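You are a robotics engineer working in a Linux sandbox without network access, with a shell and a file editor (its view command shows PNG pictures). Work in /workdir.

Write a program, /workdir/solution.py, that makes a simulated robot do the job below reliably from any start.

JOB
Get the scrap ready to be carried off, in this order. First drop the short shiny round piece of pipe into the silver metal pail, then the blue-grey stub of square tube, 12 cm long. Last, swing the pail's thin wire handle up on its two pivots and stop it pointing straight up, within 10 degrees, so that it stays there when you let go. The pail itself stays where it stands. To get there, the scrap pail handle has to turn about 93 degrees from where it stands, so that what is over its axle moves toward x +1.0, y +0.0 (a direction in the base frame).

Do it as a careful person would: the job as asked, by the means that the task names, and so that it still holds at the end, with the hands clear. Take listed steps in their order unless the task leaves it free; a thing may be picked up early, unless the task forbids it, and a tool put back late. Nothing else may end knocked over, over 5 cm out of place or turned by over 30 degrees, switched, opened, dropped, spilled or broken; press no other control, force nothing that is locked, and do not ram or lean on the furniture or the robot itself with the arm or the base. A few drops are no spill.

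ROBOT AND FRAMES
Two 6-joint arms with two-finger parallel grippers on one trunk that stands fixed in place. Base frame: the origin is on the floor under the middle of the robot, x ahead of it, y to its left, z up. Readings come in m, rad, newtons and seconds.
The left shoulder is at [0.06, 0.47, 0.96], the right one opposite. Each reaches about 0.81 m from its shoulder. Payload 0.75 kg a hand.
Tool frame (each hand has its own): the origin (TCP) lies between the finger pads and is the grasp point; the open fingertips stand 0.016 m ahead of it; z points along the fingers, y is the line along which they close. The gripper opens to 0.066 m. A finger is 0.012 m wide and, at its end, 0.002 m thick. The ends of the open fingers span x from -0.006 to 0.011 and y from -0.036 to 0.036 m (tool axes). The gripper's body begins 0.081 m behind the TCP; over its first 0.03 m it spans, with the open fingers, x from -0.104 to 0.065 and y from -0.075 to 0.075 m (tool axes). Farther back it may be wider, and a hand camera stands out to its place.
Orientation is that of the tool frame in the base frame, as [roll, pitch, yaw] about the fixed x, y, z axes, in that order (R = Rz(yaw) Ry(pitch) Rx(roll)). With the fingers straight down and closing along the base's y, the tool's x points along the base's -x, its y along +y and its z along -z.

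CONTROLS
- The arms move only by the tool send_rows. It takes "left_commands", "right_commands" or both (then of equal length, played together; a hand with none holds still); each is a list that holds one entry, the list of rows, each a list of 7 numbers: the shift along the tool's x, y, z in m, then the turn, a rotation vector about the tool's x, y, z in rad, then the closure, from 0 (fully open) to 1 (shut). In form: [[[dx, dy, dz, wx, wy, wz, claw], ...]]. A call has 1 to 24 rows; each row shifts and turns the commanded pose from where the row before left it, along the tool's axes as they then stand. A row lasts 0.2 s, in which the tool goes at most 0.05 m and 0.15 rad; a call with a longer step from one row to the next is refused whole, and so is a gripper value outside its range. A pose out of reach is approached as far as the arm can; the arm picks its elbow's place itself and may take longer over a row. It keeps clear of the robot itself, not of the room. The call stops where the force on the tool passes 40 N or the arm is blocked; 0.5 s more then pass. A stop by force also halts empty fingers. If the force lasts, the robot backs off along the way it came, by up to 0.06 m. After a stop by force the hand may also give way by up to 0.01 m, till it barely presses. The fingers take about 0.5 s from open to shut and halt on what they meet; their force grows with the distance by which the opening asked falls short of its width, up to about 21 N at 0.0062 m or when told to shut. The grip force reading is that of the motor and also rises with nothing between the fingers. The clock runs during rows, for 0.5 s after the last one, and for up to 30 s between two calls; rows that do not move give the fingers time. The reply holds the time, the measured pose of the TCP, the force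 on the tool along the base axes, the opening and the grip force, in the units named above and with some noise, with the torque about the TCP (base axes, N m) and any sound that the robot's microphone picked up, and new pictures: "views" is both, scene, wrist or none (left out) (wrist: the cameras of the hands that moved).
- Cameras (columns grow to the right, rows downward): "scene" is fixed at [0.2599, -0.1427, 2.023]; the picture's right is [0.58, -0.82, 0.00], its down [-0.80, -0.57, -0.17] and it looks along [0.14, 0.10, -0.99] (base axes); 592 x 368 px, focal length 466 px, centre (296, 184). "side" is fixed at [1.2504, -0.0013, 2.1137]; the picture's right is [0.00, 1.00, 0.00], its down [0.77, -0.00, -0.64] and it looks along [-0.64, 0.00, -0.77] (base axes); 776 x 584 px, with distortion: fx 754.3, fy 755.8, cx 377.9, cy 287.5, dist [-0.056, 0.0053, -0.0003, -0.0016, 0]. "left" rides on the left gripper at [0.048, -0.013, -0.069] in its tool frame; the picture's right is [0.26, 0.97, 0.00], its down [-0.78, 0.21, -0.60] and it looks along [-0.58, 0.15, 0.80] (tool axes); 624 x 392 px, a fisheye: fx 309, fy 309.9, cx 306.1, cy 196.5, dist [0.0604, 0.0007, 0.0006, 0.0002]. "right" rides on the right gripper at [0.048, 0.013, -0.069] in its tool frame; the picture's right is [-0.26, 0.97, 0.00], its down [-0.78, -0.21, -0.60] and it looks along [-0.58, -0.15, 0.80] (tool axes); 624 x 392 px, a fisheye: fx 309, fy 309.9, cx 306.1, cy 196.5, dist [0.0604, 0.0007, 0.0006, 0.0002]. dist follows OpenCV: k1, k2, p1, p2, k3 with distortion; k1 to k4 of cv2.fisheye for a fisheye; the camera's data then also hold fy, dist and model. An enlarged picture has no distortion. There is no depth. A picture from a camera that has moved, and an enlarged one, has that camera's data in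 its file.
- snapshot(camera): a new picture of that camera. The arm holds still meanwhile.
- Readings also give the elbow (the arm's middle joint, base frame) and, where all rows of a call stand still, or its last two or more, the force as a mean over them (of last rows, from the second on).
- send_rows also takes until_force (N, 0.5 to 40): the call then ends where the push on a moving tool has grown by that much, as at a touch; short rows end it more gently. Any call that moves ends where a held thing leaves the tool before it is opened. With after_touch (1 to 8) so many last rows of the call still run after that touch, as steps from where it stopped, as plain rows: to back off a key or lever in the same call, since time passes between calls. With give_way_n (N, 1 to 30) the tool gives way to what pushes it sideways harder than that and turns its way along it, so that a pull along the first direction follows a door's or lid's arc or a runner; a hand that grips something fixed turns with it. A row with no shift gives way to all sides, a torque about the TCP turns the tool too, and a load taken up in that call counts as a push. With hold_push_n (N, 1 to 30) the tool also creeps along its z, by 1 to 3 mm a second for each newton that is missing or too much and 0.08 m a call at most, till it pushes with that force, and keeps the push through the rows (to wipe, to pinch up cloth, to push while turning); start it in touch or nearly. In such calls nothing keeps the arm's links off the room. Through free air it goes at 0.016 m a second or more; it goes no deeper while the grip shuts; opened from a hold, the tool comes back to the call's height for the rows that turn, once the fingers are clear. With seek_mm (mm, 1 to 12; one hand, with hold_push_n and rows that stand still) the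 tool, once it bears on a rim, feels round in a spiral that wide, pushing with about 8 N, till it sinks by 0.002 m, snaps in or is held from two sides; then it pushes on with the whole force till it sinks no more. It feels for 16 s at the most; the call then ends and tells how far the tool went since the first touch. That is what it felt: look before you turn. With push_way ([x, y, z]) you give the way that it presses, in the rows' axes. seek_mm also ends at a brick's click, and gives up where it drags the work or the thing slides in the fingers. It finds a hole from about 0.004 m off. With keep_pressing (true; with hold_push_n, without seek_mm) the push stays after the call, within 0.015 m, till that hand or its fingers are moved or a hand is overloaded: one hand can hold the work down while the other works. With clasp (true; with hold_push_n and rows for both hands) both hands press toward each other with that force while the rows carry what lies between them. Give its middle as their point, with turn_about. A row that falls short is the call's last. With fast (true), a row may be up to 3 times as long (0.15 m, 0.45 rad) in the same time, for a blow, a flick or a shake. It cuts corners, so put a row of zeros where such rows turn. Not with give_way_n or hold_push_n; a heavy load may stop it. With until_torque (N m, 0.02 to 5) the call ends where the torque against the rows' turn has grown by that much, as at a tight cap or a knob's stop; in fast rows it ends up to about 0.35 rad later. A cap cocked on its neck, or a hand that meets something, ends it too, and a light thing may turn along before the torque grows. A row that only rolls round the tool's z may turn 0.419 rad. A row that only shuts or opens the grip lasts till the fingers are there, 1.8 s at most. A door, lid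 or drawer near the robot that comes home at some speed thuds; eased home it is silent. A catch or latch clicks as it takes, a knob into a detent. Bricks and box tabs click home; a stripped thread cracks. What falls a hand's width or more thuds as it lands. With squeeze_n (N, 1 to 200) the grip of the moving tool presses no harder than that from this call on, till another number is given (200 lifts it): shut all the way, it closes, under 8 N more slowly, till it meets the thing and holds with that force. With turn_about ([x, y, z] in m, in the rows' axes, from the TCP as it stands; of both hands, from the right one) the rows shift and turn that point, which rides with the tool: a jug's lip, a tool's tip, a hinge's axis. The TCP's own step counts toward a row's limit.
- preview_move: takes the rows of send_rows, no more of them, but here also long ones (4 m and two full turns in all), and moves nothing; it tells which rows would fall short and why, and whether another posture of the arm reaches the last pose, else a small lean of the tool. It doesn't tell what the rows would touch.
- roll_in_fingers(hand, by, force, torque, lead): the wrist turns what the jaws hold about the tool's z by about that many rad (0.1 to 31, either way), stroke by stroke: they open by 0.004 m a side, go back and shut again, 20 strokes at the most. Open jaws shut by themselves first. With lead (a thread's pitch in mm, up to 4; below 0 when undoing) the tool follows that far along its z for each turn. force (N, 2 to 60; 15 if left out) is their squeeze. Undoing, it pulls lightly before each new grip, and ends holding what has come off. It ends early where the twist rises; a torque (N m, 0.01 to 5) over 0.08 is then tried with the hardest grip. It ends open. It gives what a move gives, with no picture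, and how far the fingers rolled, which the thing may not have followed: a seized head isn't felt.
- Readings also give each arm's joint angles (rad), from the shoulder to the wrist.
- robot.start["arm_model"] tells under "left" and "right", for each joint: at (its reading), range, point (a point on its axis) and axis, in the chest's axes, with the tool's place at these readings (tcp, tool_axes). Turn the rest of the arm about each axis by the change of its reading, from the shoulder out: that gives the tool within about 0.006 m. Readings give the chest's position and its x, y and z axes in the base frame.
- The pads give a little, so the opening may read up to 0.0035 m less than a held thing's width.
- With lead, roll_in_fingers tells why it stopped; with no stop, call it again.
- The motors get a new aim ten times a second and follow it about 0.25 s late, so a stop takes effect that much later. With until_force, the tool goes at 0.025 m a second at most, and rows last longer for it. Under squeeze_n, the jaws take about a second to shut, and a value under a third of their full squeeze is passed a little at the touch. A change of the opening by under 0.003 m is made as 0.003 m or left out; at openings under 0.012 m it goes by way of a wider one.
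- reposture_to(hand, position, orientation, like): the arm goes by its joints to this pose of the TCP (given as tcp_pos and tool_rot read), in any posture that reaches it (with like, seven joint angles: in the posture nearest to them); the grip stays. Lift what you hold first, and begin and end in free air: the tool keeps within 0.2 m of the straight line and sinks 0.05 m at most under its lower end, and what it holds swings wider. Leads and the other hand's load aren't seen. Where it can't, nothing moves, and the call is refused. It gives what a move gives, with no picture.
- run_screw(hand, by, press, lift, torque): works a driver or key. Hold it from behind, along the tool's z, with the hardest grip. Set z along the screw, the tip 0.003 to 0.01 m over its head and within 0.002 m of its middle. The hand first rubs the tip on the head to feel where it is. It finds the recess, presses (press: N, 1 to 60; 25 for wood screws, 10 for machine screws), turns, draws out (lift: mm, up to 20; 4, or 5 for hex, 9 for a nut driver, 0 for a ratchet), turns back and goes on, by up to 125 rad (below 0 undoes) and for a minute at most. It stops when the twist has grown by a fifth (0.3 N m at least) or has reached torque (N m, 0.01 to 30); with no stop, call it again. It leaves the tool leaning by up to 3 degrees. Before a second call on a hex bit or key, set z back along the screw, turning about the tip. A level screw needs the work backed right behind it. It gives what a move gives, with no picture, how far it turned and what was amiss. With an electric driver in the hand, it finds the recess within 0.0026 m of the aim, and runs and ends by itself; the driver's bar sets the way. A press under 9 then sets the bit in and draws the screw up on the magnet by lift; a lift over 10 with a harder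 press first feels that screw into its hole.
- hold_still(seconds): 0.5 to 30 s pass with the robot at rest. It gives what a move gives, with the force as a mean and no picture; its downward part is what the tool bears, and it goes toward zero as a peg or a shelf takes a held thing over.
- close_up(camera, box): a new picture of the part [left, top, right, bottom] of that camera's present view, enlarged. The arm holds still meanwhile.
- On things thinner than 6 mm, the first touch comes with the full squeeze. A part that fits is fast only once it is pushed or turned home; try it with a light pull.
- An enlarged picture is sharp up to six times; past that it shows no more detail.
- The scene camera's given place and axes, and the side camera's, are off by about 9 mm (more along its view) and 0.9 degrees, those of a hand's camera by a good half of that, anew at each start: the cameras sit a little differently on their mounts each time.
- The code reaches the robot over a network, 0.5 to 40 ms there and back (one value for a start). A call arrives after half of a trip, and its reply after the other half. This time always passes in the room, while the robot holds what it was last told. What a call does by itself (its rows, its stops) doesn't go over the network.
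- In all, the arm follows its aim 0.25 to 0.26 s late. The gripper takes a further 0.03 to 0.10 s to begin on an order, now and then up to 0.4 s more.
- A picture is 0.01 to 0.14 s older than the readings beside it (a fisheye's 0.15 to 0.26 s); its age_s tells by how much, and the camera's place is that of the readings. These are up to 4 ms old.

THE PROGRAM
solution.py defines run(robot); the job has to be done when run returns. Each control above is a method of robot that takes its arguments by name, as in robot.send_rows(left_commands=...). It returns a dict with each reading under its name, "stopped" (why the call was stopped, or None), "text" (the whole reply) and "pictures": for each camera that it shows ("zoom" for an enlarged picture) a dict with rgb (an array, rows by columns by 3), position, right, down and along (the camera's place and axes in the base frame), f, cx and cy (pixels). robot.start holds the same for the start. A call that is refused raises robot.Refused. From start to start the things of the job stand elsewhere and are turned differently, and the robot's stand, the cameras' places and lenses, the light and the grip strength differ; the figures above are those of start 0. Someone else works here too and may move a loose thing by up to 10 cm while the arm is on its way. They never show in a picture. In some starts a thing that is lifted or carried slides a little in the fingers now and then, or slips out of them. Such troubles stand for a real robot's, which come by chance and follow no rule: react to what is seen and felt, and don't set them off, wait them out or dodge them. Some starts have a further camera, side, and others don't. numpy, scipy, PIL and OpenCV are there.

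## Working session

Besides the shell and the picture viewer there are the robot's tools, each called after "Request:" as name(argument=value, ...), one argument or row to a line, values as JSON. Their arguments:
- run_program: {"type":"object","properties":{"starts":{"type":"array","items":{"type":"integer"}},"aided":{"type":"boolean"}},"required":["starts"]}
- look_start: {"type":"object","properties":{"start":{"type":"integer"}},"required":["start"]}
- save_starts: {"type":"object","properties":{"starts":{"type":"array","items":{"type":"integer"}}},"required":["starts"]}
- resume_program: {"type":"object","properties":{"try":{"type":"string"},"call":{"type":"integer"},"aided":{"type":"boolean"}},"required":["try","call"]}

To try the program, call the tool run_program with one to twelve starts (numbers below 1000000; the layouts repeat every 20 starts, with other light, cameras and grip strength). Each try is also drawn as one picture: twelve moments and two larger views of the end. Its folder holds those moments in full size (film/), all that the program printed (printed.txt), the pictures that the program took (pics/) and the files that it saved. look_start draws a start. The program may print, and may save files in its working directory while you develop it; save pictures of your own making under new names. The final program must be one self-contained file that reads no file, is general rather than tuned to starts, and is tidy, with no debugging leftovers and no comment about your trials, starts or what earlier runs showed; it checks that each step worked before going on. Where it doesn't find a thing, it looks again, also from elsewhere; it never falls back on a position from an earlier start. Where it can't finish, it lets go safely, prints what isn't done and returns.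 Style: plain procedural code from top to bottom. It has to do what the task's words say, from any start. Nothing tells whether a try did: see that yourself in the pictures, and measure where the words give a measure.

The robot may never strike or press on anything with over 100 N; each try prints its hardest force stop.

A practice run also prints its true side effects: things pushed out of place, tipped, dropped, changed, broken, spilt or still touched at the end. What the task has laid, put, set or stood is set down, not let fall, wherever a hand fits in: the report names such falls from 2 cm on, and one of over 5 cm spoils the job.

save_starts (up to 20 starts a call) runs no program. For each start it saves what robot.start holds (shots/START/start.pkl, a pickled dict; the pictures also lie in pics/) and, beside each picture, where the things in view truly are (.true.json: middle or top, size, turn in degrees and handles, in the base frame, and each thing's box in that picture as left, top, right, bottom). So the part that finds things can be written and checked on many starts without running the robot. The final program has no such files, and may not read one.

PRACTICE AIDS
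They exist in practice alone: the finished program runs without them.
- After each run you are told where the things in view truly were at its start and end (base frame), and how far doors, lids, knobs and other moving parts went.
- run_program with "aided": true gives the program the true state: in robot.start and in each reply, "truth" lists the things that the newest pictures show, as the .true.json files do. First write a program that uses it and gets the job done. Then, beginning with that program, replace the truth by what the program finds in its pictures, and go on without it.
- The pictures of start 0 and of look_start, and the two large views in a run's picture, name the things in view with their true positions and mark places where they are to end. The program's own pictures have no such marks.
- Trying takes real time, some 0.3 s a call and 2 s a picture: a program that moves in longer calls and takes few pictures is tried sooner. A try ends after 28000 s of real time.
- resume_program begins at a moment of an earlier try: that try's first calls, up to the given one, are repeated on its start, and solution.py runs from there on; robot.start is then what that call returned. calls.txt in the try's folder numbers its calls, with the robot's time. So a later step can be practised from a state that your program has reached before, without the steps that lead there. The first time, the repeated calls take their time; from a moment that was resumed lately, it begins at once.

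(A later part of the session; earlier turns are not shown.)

Request:
run_program(
  starts=[212,213,214,215,216,217,218,219,220,233,236,239],
)

```text
start 212: the program ran to its end; ended at 112 s after 55 calls; force stops 0; side effects: none; picture: runs/032_start212/film.png
truly, at the start (base frame, m): pipe offcut middle [0.437, 0.223, 0.821], turned 81.0 degrees; scrap pail middle [0.47, 0.0, 0.93], turned -90.0 degrees; marked tube stub middle [0.33, -0.24, 0.812], turned -90.0 degrees; scrap pail handle middle [0.377, 0.0, 1.035], turned to 93.0 degrees (shut 93.0, open -93.0); lid middle [0.4, 0.62, 0.919], turned -90.0 degrees; primer tin middle [0.4, 0.62, 0.858], turned -90.0 degrees; rag middle [0.392, 0.406, 0.804], its own corners [[0.267, 0.497, 0.802], [0.303, 0.281, 0.804], [0.518, 0.319, 0.803], [0.484, 0.529, 0.803]], 100% lying open; paint brush middle [0.27, 0.6, 0.808], turned -88.0 degrees; wire brush middle [0.56, 0.6, 0.82], turned -87.0 degrees
truly, at the end (base frame, m): pipe offcut middle [0.456, -0.043, 0.842], turned 150.0 degrees; scrap pail middle [0.466, 0.0, 0.93], turned -87.0 degrees; marked tube stub middle [0.476, 0.037, 0.816], turned 72.0 degrees; scrap pail handle middle [0.467, 0.0, 1.133], turned to -1.1 degrees (shut 93.0, open -93.0); lid middle [0.4, 0.62, 0.919], turned -90.0 degrees; primer tin middle [0.4, 0.62, 0.858], turned -90.0 degrees; paint brush middle [0.27, 0.6, 0.808], turned -88.0 degrees; rag middle [0.392, 0.406, 0.804], its own corners [[0.267, 0.497, 0.802], [0.303, 0.281, 0.804], [0.518, 0.319, 0.803], [0.484, 0.529, 0.803]], 100% lying open; wire brush middle [0.56, 0.6, 0.82], turned -87.0 degrees
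truly, parts that move: scrap pail handle turns from 93 (shut) to -93 (open) degrees: 93 at the start, -1.1 to 93 on the way, -1.1 at the end
done: drop the pipe into the pail
done: drop the tube stub into the pail
done: stand the handle upright

start 213: the program ran to its end; ended at 121 s after 57 calls; force stops 0; side effects: none; picture: runs/032_start213/film.png
truly, at the start (base frame, m): pipe offcut middle [0.377, 0.124, 0.821], turned 4.0 degrees; scrap pail middle [0.57, -0.05, 0.93], turned -90.0 degrees; marked tube stub middle [0.43, -0.29, 0.812], turned -90.0 degrees; scrap pail handle middle [0.477, -0.05, 1.035], turned to 93.0 degrees (shut 93.0, open -93.0); lid middle [0.5, 0.57, 0.919], turned -90.0 degrees; paint brush middle [0.37, 0.55, 0.808], turned -88.0 degrees; primer tin middle [0.5, 0.57, 0.858], turned -90.0 degrees; rag middle [0.492, 0.356, 0.804], its own corners [[0.367, 0.447, 0.802], [0.403, 0.231, 0.804], [0.618, 0.269, 0.803], [0.584, 0.479, 0.803]], 100% lying open
truly, at the end (base frame, m): pipe offcut middle [0.541, 0.002, 0.842], turned 102.0 degrees; scrap pail middle [0.57, -0.05, 0.93], turned -90.0 degrees; marked tube stub middle [0.594, -0.066, 0.816], turned 123.0 degrees; scrap pail handle middle [0.569, -0.05, 1.133], turned to 0.7 degrees (shut 93.0, open -93.0); lid middle [0.5, 0.57, 0.919], turned -90.0 degrees; paint brush middle [0.37, 0.55, 0.808], turned -88.0 degrees; primer tin middle [0.5, 0.57, 0.858], turned -90.0 degrees; rag middle [0.492, 0.356, 0.804], its own corners [[0.367, 0.447, 0.802], [0.403, 0.231, 0.804], [0.618, 0.269, 0.803], [0.584, 0.479, 0.803]], 100% lying open
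truly, parts that move: scrap pail handle turns from 93 (shut) to -93 (open) degrees: 93 at the start, 0.7 to 93 on the way, 0.7 at the end
done: drop the pipe into the pail
done: drop the tube stub into the pail
done: stand the handle upright

start 214: the program ran to its end; ended at 112 s after 53 calls; force stops 0; side effects: none; picture: runs/032_start214/film.png
truly, at the start (base frame, m): pipe offcut middle [0.535, 0.247, 0.821], turned 106.0 degrees; scrap pail middle [0.57, 0.05, 0.93], turned -90.0 degrees; marked tube stub middle [0.43, -0.19, 0.812], turned -90.0 degrees; scrap pail handle middle [0.477, 0.05, 1.035], turned to 93.0 degrees (shut 93.0, open -93.0); lid middle [0.5, 0.67, 0.919], turned -90.0 degrees; paint brush middle [0.37, 0.65, 0.808], turned -88.0 degrees; rag middle [0.492, 0.456, 0.804], its own corners [[0.367, 0.547, 0.802], [0.403, 0.331, 0.804], [0.618, 0.369, 0.803], [0.584, 0.579, 0.803]], 100% lying open; primer tin middle [0.5, 0.67, 0.858], turned -90.0 degrees
truly, at the end (base frame, m): pipe offcut middle [0.542, 0.102, 0.825], turned 126.0 degrees; scrap pail middle [0.57, 0.049, 0.93], turned -89.0 degrees; marked tube stub middle [0.599, 0.072, 0.816], turned -134.0 degrees; scrap pail handle middle [0.569, 0.049, 1.133], turned to 0.8 degrees (shut 93.0, open -93.0); lid middle [0.5, 0.67, 0.919], turned -90.0 degrees; paint brush middle [0.37, 0.65, 0.808], turned -88.0 degrees; rag middle [0.492, 0.456, 0.804], its own corners [[0.367, 0.547, 0.802], [0.403, 0.331, 0.804], [0.618, 0.369, 0.803], [0.584, 0.579, 0.803]], 100% lying open; primer tin middle [0.5, 0.67, 0.858], turned -90.0 degrees
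truly, parts that move: scrap pail handle turns from 93 (shut) to -93 (open) degrees: 93 at the start, 0.8 to 93 on the way, 0.8 at the end
done: drop the pipe into the pail
done: drop the tube stub into the pail
done: stand the handle upright

start 215: the program ran to its end; ended at 111 s after 53 calls; force stops 0; side effects: none; picture: runs/032_start215/film.png
truly, at the start (base frame, m): pipe offcut middle [0.346, 0.294, 0.821], turned -13.0 degrees; scrap pail middle [0.47, 0.1, 0.93], turned -90.0 degrees; marked tube stub middle [0.33, -0.14, 0.812], turned -90.0 degrees; scrap pail handle middle [0.377, 0.1, 1.035], turned to 93.0 degrees (shut 93.0, open -93.0); lid middle [0.4, 0.72, 0.919], turned -90.0 degrees; rag middle [0.392, 0.506, 0.804], its own corners [[0.267, 0.597, 0.802], [0.303, 0.381, 0.804], [0.518, 0.419, 0.803], [0.484, 0.629, 0.803]], 100% lying open; primer tin middle [0.4, 0.72, 0.858], turned -90.0 degrees; paint brush middle [0.27, 0.7, 0.808], turned -88.0 degrees; flat tube offcut middle [0.543, -0.546, 0.805], turned -155.0 degrees
truly, at the end (base frame, m): pipe offcut middle [0.5, 0.122, 0.825], turned -44.0 degrees; scrap pail middle [0.469, 0.1, 0.93], turned -91.0 degrees; marked tube stub middle [0.46, 0.052, 0.816], turned -167.0 degrees; scrap pail handle middle [0.469, 0.1, 1.133], turned to 0.3 degrees (shut 93.0, open -93.0); lid middle [0.4, 0.72, 0.919], turned -90.0 degrees; rag middle [0.392, 0.506, 0.804], its own corners [[0.267, 0.597, 0.802], [0.303, 0.381, 0.804], [0.518, 0.419, 0.803], [0.484, 0.629, 0.803]], 100% lying open; primer tin middle [0.4, 0.72, 0.858], turned -90.0 degrees; paint brush middle [0.27, 0.7, 0.808], turned -88.0 degrees; flat tube offcut middle [0.543, -0.546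, 0.805], turned -155.0 degrees
truly, parts that move: scrap pail handle turns from 93 (shut) to -93 (open) degrees: 93 at the start, 0.3 to 93 on the way, 0.3 at the end
done: drop the pipe into the pail
done: drop the tube stub into the pail
done: stand the handle upright

start 216: the program ran to its end; ended at 123 s after 57 calls; force stops 0; side effects: none; picture: runs/032_start216/film.png
truly, at the start (base frame, m): pipe offcut middle [0.378, 0.157, 0.821], turned 130.0 degrees; scrap pail middle [0.52, -0.05, 0.93], turned -90.0 degrees; marked tube stub middle [0.38, -0.29, 0.812], turned -90.0 degrees; scrap pail handle middle [0.427, -0.05, 1.035], turned to 93.0 degrees (shut 93.0, open -93.0); lid middle [0.45, 0.57, 0.919], turned -90.0 degrees; paint brush middle [0.32, 0.55, 0.808], turned -88.0 degrees; primer tin middle [0.45, 0.57, 0.858], turned -90.0 degrees; rag middle [0.442, 0.356, 0.804], its own corners [[0.317, 0.447, 0.802], [0.353, 0.231, 0.804], [0.568, 0.269, 0.803], [0.534, 0.479, 0.803]], 100% lying open
truly, at the end (base frame, m): pipe offcut middle [0.554, -0.092, 0.825], turned 132.0 degrees; scrap pail middle [0.513, -0.048, 0.93], turned -87.0 degrees; marked tube stub middle [0.53, -0.016, 0.816], turned 64.0 degrees; scrap pail handle middle [0.521, -0.048, 1.132], turned to -5.3 degrees (shut 93.0, open -93.0); paint brush middle [0.32, 0.55, 0.808], turned -88.0 degrees; primer tin middle [0.45, 0.57, 0.858], turned -90.0 degrees; rag middle [0.442, 0.356, 0.804], its own corners [[0.317, 0.447, 0.802], [0.353, 0.231, 0.804], [0.568, 0.269, 0.803], [0.534, 0.479, 0.803]], 100% lying open
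truly, parts that move: scrap pail handle turns from 93 (shut) to -93 (open) degrees: 93 at the start, -5.3 to 93 on the way, -5.3 at the end
done: drop the pipe into the pail
done: drop the tube stub into the pail
done: stand the handle upright

start 217: the program ran to its end; ended at 110 s after 54 calls; force stops 0; side effects: none; picture: runs/032_start217/film.png
truly, at the start (base frame, m): pipe offcut middle [0.462, 0.174, 0.821], turned 140.0 degrees; scrap pail middle [0.52, -0.05, 0.93], turned -90.0 degrees; marked tube stub middle [0.38, -0.29, 0.812], turned -90.0 degrees; scrap pail handle middle [0.427, -0.05, 1.035], turned to 93.0 degrees (shut 93.0, open -93.0); lid middle [0.45, 0.57, 0.919], turned -90.0 degrees; paint brush middle [0.32, 0.55, 0.808], turned -88.0 degrees; primer tin middle [0.45, 0.57, 0.858], turned -90.0 degrees; rag middle [0.442, 0.356, 0.804], its own corners [[0.317, 0.447, 0.802], [0.353, 0.231, 0.804], [0.568, 0.269, 0.803], [0.534, 0.479, 0.803]], 100% lying open
truly, at the end (base frame, m): pipe offcut middle [0.571, -0.081, 0.825], turned 134.0 degrees; scrap pail middle [0.52, -0.05, 0.93], turned -90.0 degrees; marked tube stub middle [0.542, -0.017, 0.816], turned -153.0 degrees; scrap pail handle middle [0.519, -0.05, 1.133], turned to 0.7 degrees (shut 93.0, open -93.0); lid middle [0.45, 0.57, 0.919], turned -90.0 degrees; paint brush middle [0.32, 0.55, 0.808], turned -88.0 degrees; primer tin middle [0.45, 0.57, 0.858], turned -90.0 degrees; rag middle [0.442, 0.356, 0.804], its own corners [[0.317, 0.447, 0.802], [0.353, 0.231, 0.804], [0.568, 0.269, 0.803], [0.534, 0.479, 0.803]], 100% lying open
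truly, parts that move: scrap pail handle turns from 93 (shut) to -93 (open) degrees: 93 at the start, 0.7 to 93 on the way, 0.7 at the end
done: drop the pipe into the pail
done: drop the tube stub into the pail
done: stand the handle upright

start 218: the program ran to its end; ended at 119 s after 56 calls; force stops 0; side effects: none; picture: runs/032_start218/film.png
truly, at the start (base frame, m): pipe offcut middle [0.377, 0.2, 0.821], turned 115.0 degrees; scrap pail middle [0.47, 0.0, 0.93], turned -90.0 degrees; marked tube stub middle [0.33, -0.24, 0.812], turned -90.0 degrees; scrap pail handle middle [0.377, 0.0, 1.035], turned to 93.0 degrees (shut 93.0, open -93.0); lid middle [0.4, 0.62, 0.919], turned -90.0 degrees; primer tin middle [0.4, 0.62, 0.858], turned -90.0 degrees; rag middle [0.392, 0.406, 0.804], its own corners [[0.267, 0.497, 0.802], [0.303, 0.281, 0.804], [0.518, 0.319, 0.803], [0.484, 0.529, 0.803]], 100% lying open; paint brush middle [0.27, 0.6, 0.808], turned -88.0 degrees; wire brush middle [0.56, 0.6, 0.82], turned -87.0 degrees
truly, at the end (base frame, m): pipe offcut middle [0.41, -0.014, 0.825], turned -50.0 degrees; scrap pail middle [0.47, 0.0, 0.93], turned -90.0 degrees; marked tube stub middle [0.475, -0.006, 0.838], turned -140.0 degrees; scrap pail handle middle [0.469, 0.001, 1.133], turned to 0.5 degrees (shut 93.0, open -93.0); rag middle [0.392, 0.406, 0.804], its own corners [[0.267, 0.497, 0.802], [0.303, 0.281, 0.804], [0.518, 0.319, 0.803], [0.484, 0.529, 0.803]], 100% lying open; wire brush middle [0.56, 0.6, 0.82], turned -87.0 degrees
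truly, parts that move: scrap pail handle turns from 93 (shut) to -93 (open) degrees: 93 at the start, 0.5 to 93 on the way, 0.5 at the end
done: drop the pipe into the pail
done: drop the tube stub into the pail
done: stand the handle upright

start 219: the program ran to its end; ended at 113 s after 54 calls; force stops 0; side effects: none; picture: runs/032_start219/film.png
truly, at the start (base frame, m): pipe offcut middle [0.339, 0.161, 0.821], turned -83.0 degrees; scrap pail middle [0.52, 0.05, 0.93], turned -90.0 degrees; marked tube stub middle [0.38, -0.19, 0.812], turned -90.0 degrees; scrap pail handle middle [0.427, 0.05, 1.035], turned to 93.0 degrees (shut 93.0, open -93.0); lid middle [0.45, 0.67, 0.919], turned -90.0 degrees; rag middle [0.442, 0.456, 0.804], its own corners [[0.317, 0.547, 0.802], [0.353, 0.331, 0.804], [0.568, 0.369, 0.803], [0.534, 0.579, 0.803]], 100% lying open; paint brush middle [0.32, 0.65, 0.808], turned -88.0 degrees; primer tin middle [0.45, 0.67, 0.858], turned -90.0 degrees
truly, at the end (base frame, m): pipe offcut middle [0.555, 0.001, 0.825], turned -32.0 degrees; scrap pail middle [0.522, 0.048, 0.93], turned -89.0 degrees; marked tube stub middle [0.536, 0.095, 0.848], turned -90.0 degrees; scrap pail handle middle [0.522, 0.048, 1.133], turned to -0.1 degrees (shut 93.0, open -93.0); lid middle [0.45, 0.67, 0.919], turned -90.0 degrees; rag middle [0.442, 0.456, 0.804], its own corners [[0.317, 0.547, 0.802], [0.353, 0.331, 0.804], [0.568, 0.369, 0.803], [0.534, 0.579, 0.803]], 100% lying open; paint brush middle [0.32, 0.65, 0.808], turned -88.0 degrees; primer tin middle [0.45, 0.67, 0.858], turned -90.0 degrees
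truly, parts that move: scrap pail handle turns from 93 (shut) to -93 (open) degrees: 93 at the start, -0.1 to 93 on the way, -0.1 at the end
done: drop the pipe into the pail
done: drop the tube stub into the pail
done: stand the handle upright

start 220: the program ran to its end; ended at 128 s after 59 calls; force stops 0; side effects: none; picture: runs/032_start220/film.png
truly, at the start (base frame, m): pipe offcut middle [0.464, 0.14, 0.821], turned -161.0 degrees; scrap pail middle [0.57, -0.05, 0.93], turned -90.0 degrees; marked tube stub middle [0.43, -0.29, 0.812], turned -90.0 degrees; scrap pail handle middle [0.477, -0.05, 1.035], turned to 93.0 degrees (shut 93.0, open -93.0); lid middle [0.5, 0.57, 0.919], turned -90.0 degrees; paint brush middle [0.37, 0.55, 0.808], turned -88.0 degrees; primer tin middle [0.5, 0.57, 0.858], turned -90.0 degrees; rag middle [0.492, 0.356, 0.804], its own corners [[0.367, 0.447, 0.802], [0.403, 0.231, 0.804], [0.618, 0.269, 0.803], [0.584, 0.479, 0.803]], 100% lying open
truly, at the end (base frame, m): pipe offcut middle [0.496, -0.059, 0.825], turned 98.0 degrees; scrap pail middle [0.568, -0.049, 0.93], turned -89.0 degrees; marked tube stub middle [0.552, -0.084, 0.816], turned -119.0 degrees; scrap pail handle middle [0.567, -0.048, 1.133], turned to 0.9 degrees (shut 93.0, open -93.0); lid middle [0.5, 0.57, 0.919], turned -90.0 degrees; paint brush middle [0.37, 0.55, 0.808], turned -88.0 degrees; primer tin middle [0.5, 0.57, 0.858], turned -90.0 degrees; rag middle [0.492, 0.356, 0.804], its own corners [[0.367, 0.447, 0.802], [0.403, 0.231, 0.804], [0.618, 0.269, 0.803], [0.584, 0.479, 0.803]], 100% lying open
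truly, parts that move: scrap pail handle turns from 93 (shut) to -93 (open) degrees: 93 at the start, 0.9 to 93 on the way, 0.9 at the end
done: drop the pipe into the pail
done: drop the tube stub into the pail
done: stand the handle upright

start 233: the program ran to its end; ended at 126 s after 58 calls; force stops 0; side effects: none; picture: runs/032_start233/film.png
truly, at the start (base frame, m): pipe offcut middle [0.377, 0.124, 0.821], turned 4.0 degrees; scrap pail middle [0.57, -0.05, 0.93], turned -90.0 degrees; marked tube stub middle [0.43, -0.29, 0.812], turned -90.0 degrees; scrap pail handle middle [0.477, -0.05, 1.035], turned to 93.0 degrees (shut 93.0, open -93.0); lid middle [0.5, 0.57, 0.919], turned -90.0 degrees; paint brush middle [0.37, 0.55, 0.808], turned -88.0 degrees; primer tin middle [0.5, 0.57, 0.858], turned -90.0 degrees; rag middle [0.492, 0.356, 0.804], its own corners [[0.367, 0.447, 0.802], [0.403, 0.231, 0.804], [0.618, 0.269, 0.803], [0.584, 0.479, 0.803]], 100% lying open
truly, at the end (base frame, m): pipe offcut middle [0.629, -0.046, 0.842], turned -142.0 degrees; scrap pail middle [0.569, -0.051, 0.93], turned -89.0 degrees; marked tube stub middle [0.62, -0.008, 0.863], turned -170.0 degrees; scrap pail handle middle [0.567, -0.051, 1.133], turned to 1.5 degrees (shut 93.0, open -93.0); lid middle [0.5, 0.57, 0.919], turned -90.0 degrees; paint brush middle [0.37, 0.55, 0.808], turned -88.0 degrees; primer tin middle [0.5, 0.57, 0.858], turned -90.0 degrees; rag middle [0.492, 0.356, 0.804], its own corners [[0.367, 0.447, 0.802], [0.403, 0.231, 0.804], [0.618, 0.269, 0.803], [0.584, 0.479, 0.803]], 100% lying open
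truly, parts that move: scrap pail handle turns from 93 (shut) to -93 (open) degrees: 93 at the start, 1.5 to 93 on the way, 1.5 at the end
done: drop the pipe into the pail
done: drop the tube stub into the pail
done: stand the handle upright

start 236: the program ran to its end; ended at 124 s after 56 calls; force stops 0; side effects: none; picture: runs/032_start236/film.png
truly, at the start (base frame, m): pipe offcut middle [0.378, 0.157, 0.821], turned 130.0 degrees; scrap pail middle [0.52, -0.05, 0.93], turned -90.0 degrees; marked tube stub middle [0.38, -0.29, 0.812], turned -90.0 degrees; scrap pail handle middle [0.427, -0.05, 1.035], turned to 93.0 degrees (shut 93.0, open -93.0); lid middle [0.45, 0.57, 0.919], turned -90.0 degrees; paint brush middle [0.32, 0.55, 0.808], turned -88.0 degrees; primer tin middle [0.45, 0.57, 0.858], turned -90.0 degrees; rag middle [0.442, 0.356, 0.804], its own corners [[0.317, 0.447, 0.802], [0.353, 0.231, 0.804], [0.568, 0.269, 0.803], [0.534, 0.479, 0.803]], 100% lying open
truly, at the end (base frame, m): pipe offcut middle [0.573, -0.038, 0.825], turned 40.0 degrees; scrap pail middle [0.517, -0.048, 0.93], turned -90.0 degrees; marked tube stub middle [0.518, -0.009, 0.816], turned -139.0 degrees; scrap pail handle middle [0.523, -0.048, 1.133], turned to -3.7 degrees (shut 93.0, open -93.0); lid middle [0.45, 0.57, 0.919], turned -90.0 degrees; paint brush middle [0.32, 0.55, 0.808], turned -88.0 degrees; primer tin middle [0.45, 0.57, 0.858], turned -90.0 degrees; rag middle [0.442, 0.356, 0.804], its own corners [[0.317, 0.447, 0.802], [0.353, 0.231, 0.804], [0.568, 0.269, 0.803], [0.534, 0.479, 0.803]], 100% lying open
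truly, parts that move: scrap pail handle turns from 93 (shut) to -93 (open) degrees: 93 at the start, -3.7 to 93 on the way, -3.7 at the end
done: drop the pipe into the pail
done: drop the tube stub into the pail
done: stand the handle upright

start 239: the program ran to its end; ended at 109 s after 53 calls; force stops 0; side effects: none; picture: runs/032_start239/film.png
truly, at the start (base frame, m): pipe offcut middle [0.339, 0.161, 0.821], turned -83.0 degrees; scrap pail middle [0.52, 0.05, 0.93], turned -90.0 degrees; marked tube stub middle [0.38, -0.19, 0.812], turned -90.0 degrees; scrap pail handle middle [0.427, 0.05, 1.035], turned to 93.0 degrees (shut 93.0, open -93.0); lid middle [0.45, 0.67, 0.919], turned -90.0 degrees; rag middle [0.442, 0.456, 0.804], its own corners [[0.317, 0.547, 0.802], [0.353, 0.331, 0.804], [0.568, 0.369, 0.803], [0.534, 0.579, 0.803]], 100% lying open; paint brush middle [0.32, 0.65, 0.808], turned -88.0 degrees; primer tin middle [0.45, 0.67, 0.858], turned -90.0 degrees
truly, at the end (base frame, m): pipe offcut middle [0.55, 0.0, 0.825], turned -35.0 degrees; scrap pail middle [0.517, 0.048, 0.93], turned -92.0 degrees; marked tube stub middle [0.494, 0.087, 0.841], turned -46.0 degrees; scrap pail handle middle [0.52, 0.048, 1.133], turned to -2.0 degrees (shut 93.0, open -93.0); rag middle [0.442, 0.456, 0.804], its own corners [[0.317, 0.547, 0.802], [0.353, 0.331, 0.804], [0.568, 0.369, 0.803], [0.534, 0.579, 0.803]], 100% lying open
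truly, parts that move: scrap pail handle turns from 93 (shut) to -93 (open) degrees: 93 at the start, -2 to 93 on the way, -2 at the end
done: drop the pipe into the pail
done: drop the tube stub into the pail
done: stand the handle upright
```

View /workdir/runs/032_start216/film.png

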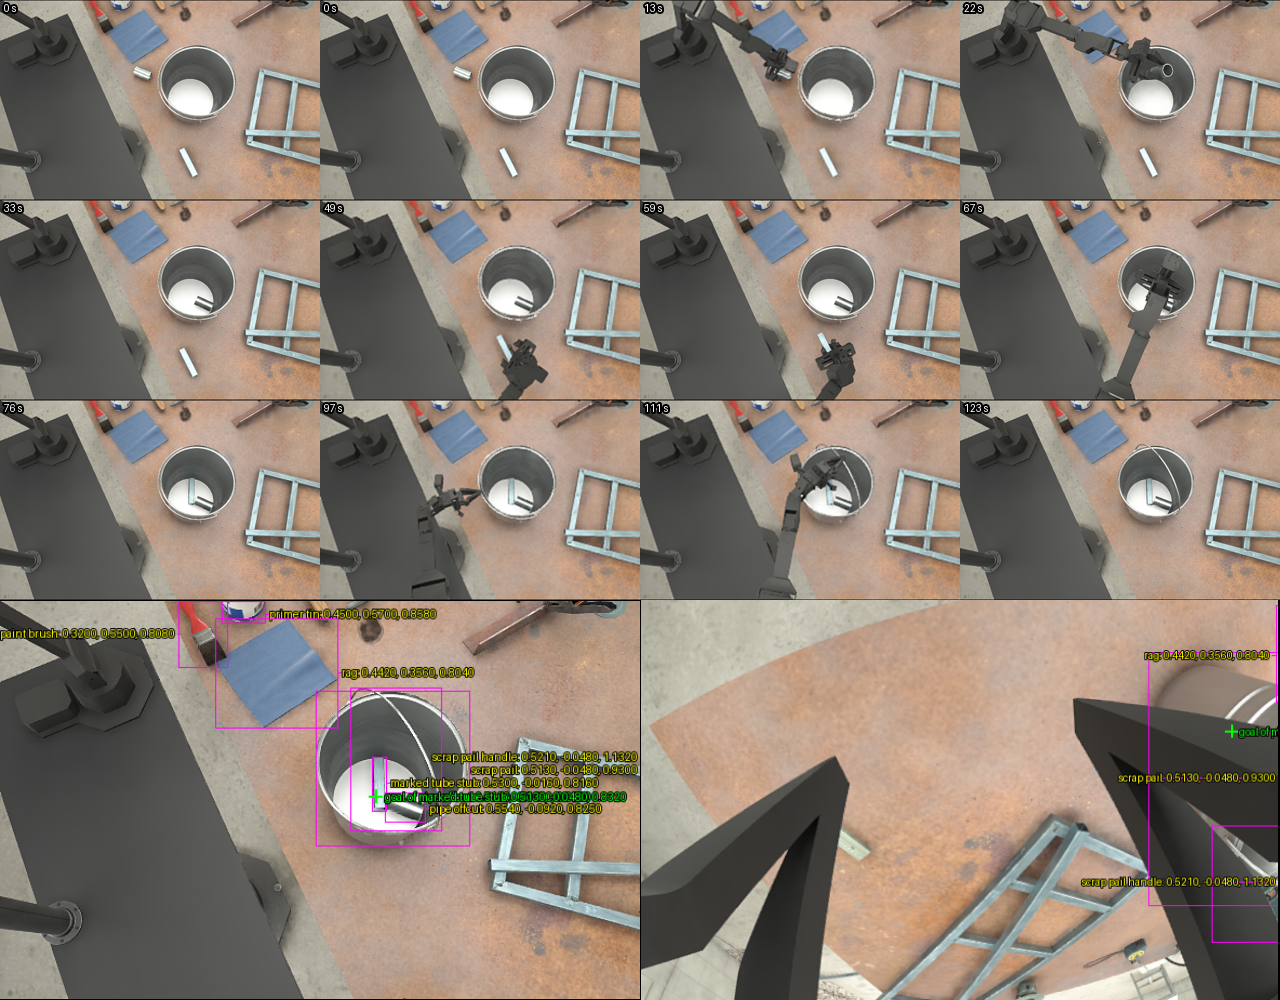

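```bash
cd /workdir && cmp solution.py runs/032_start216/solution.py && cmp solution.py runs/031_start205/solution.py && echo same && grep -ciE "debug|truth|pickle|imwrite|trial|sleep" solution.py
```

```text
same
0
```

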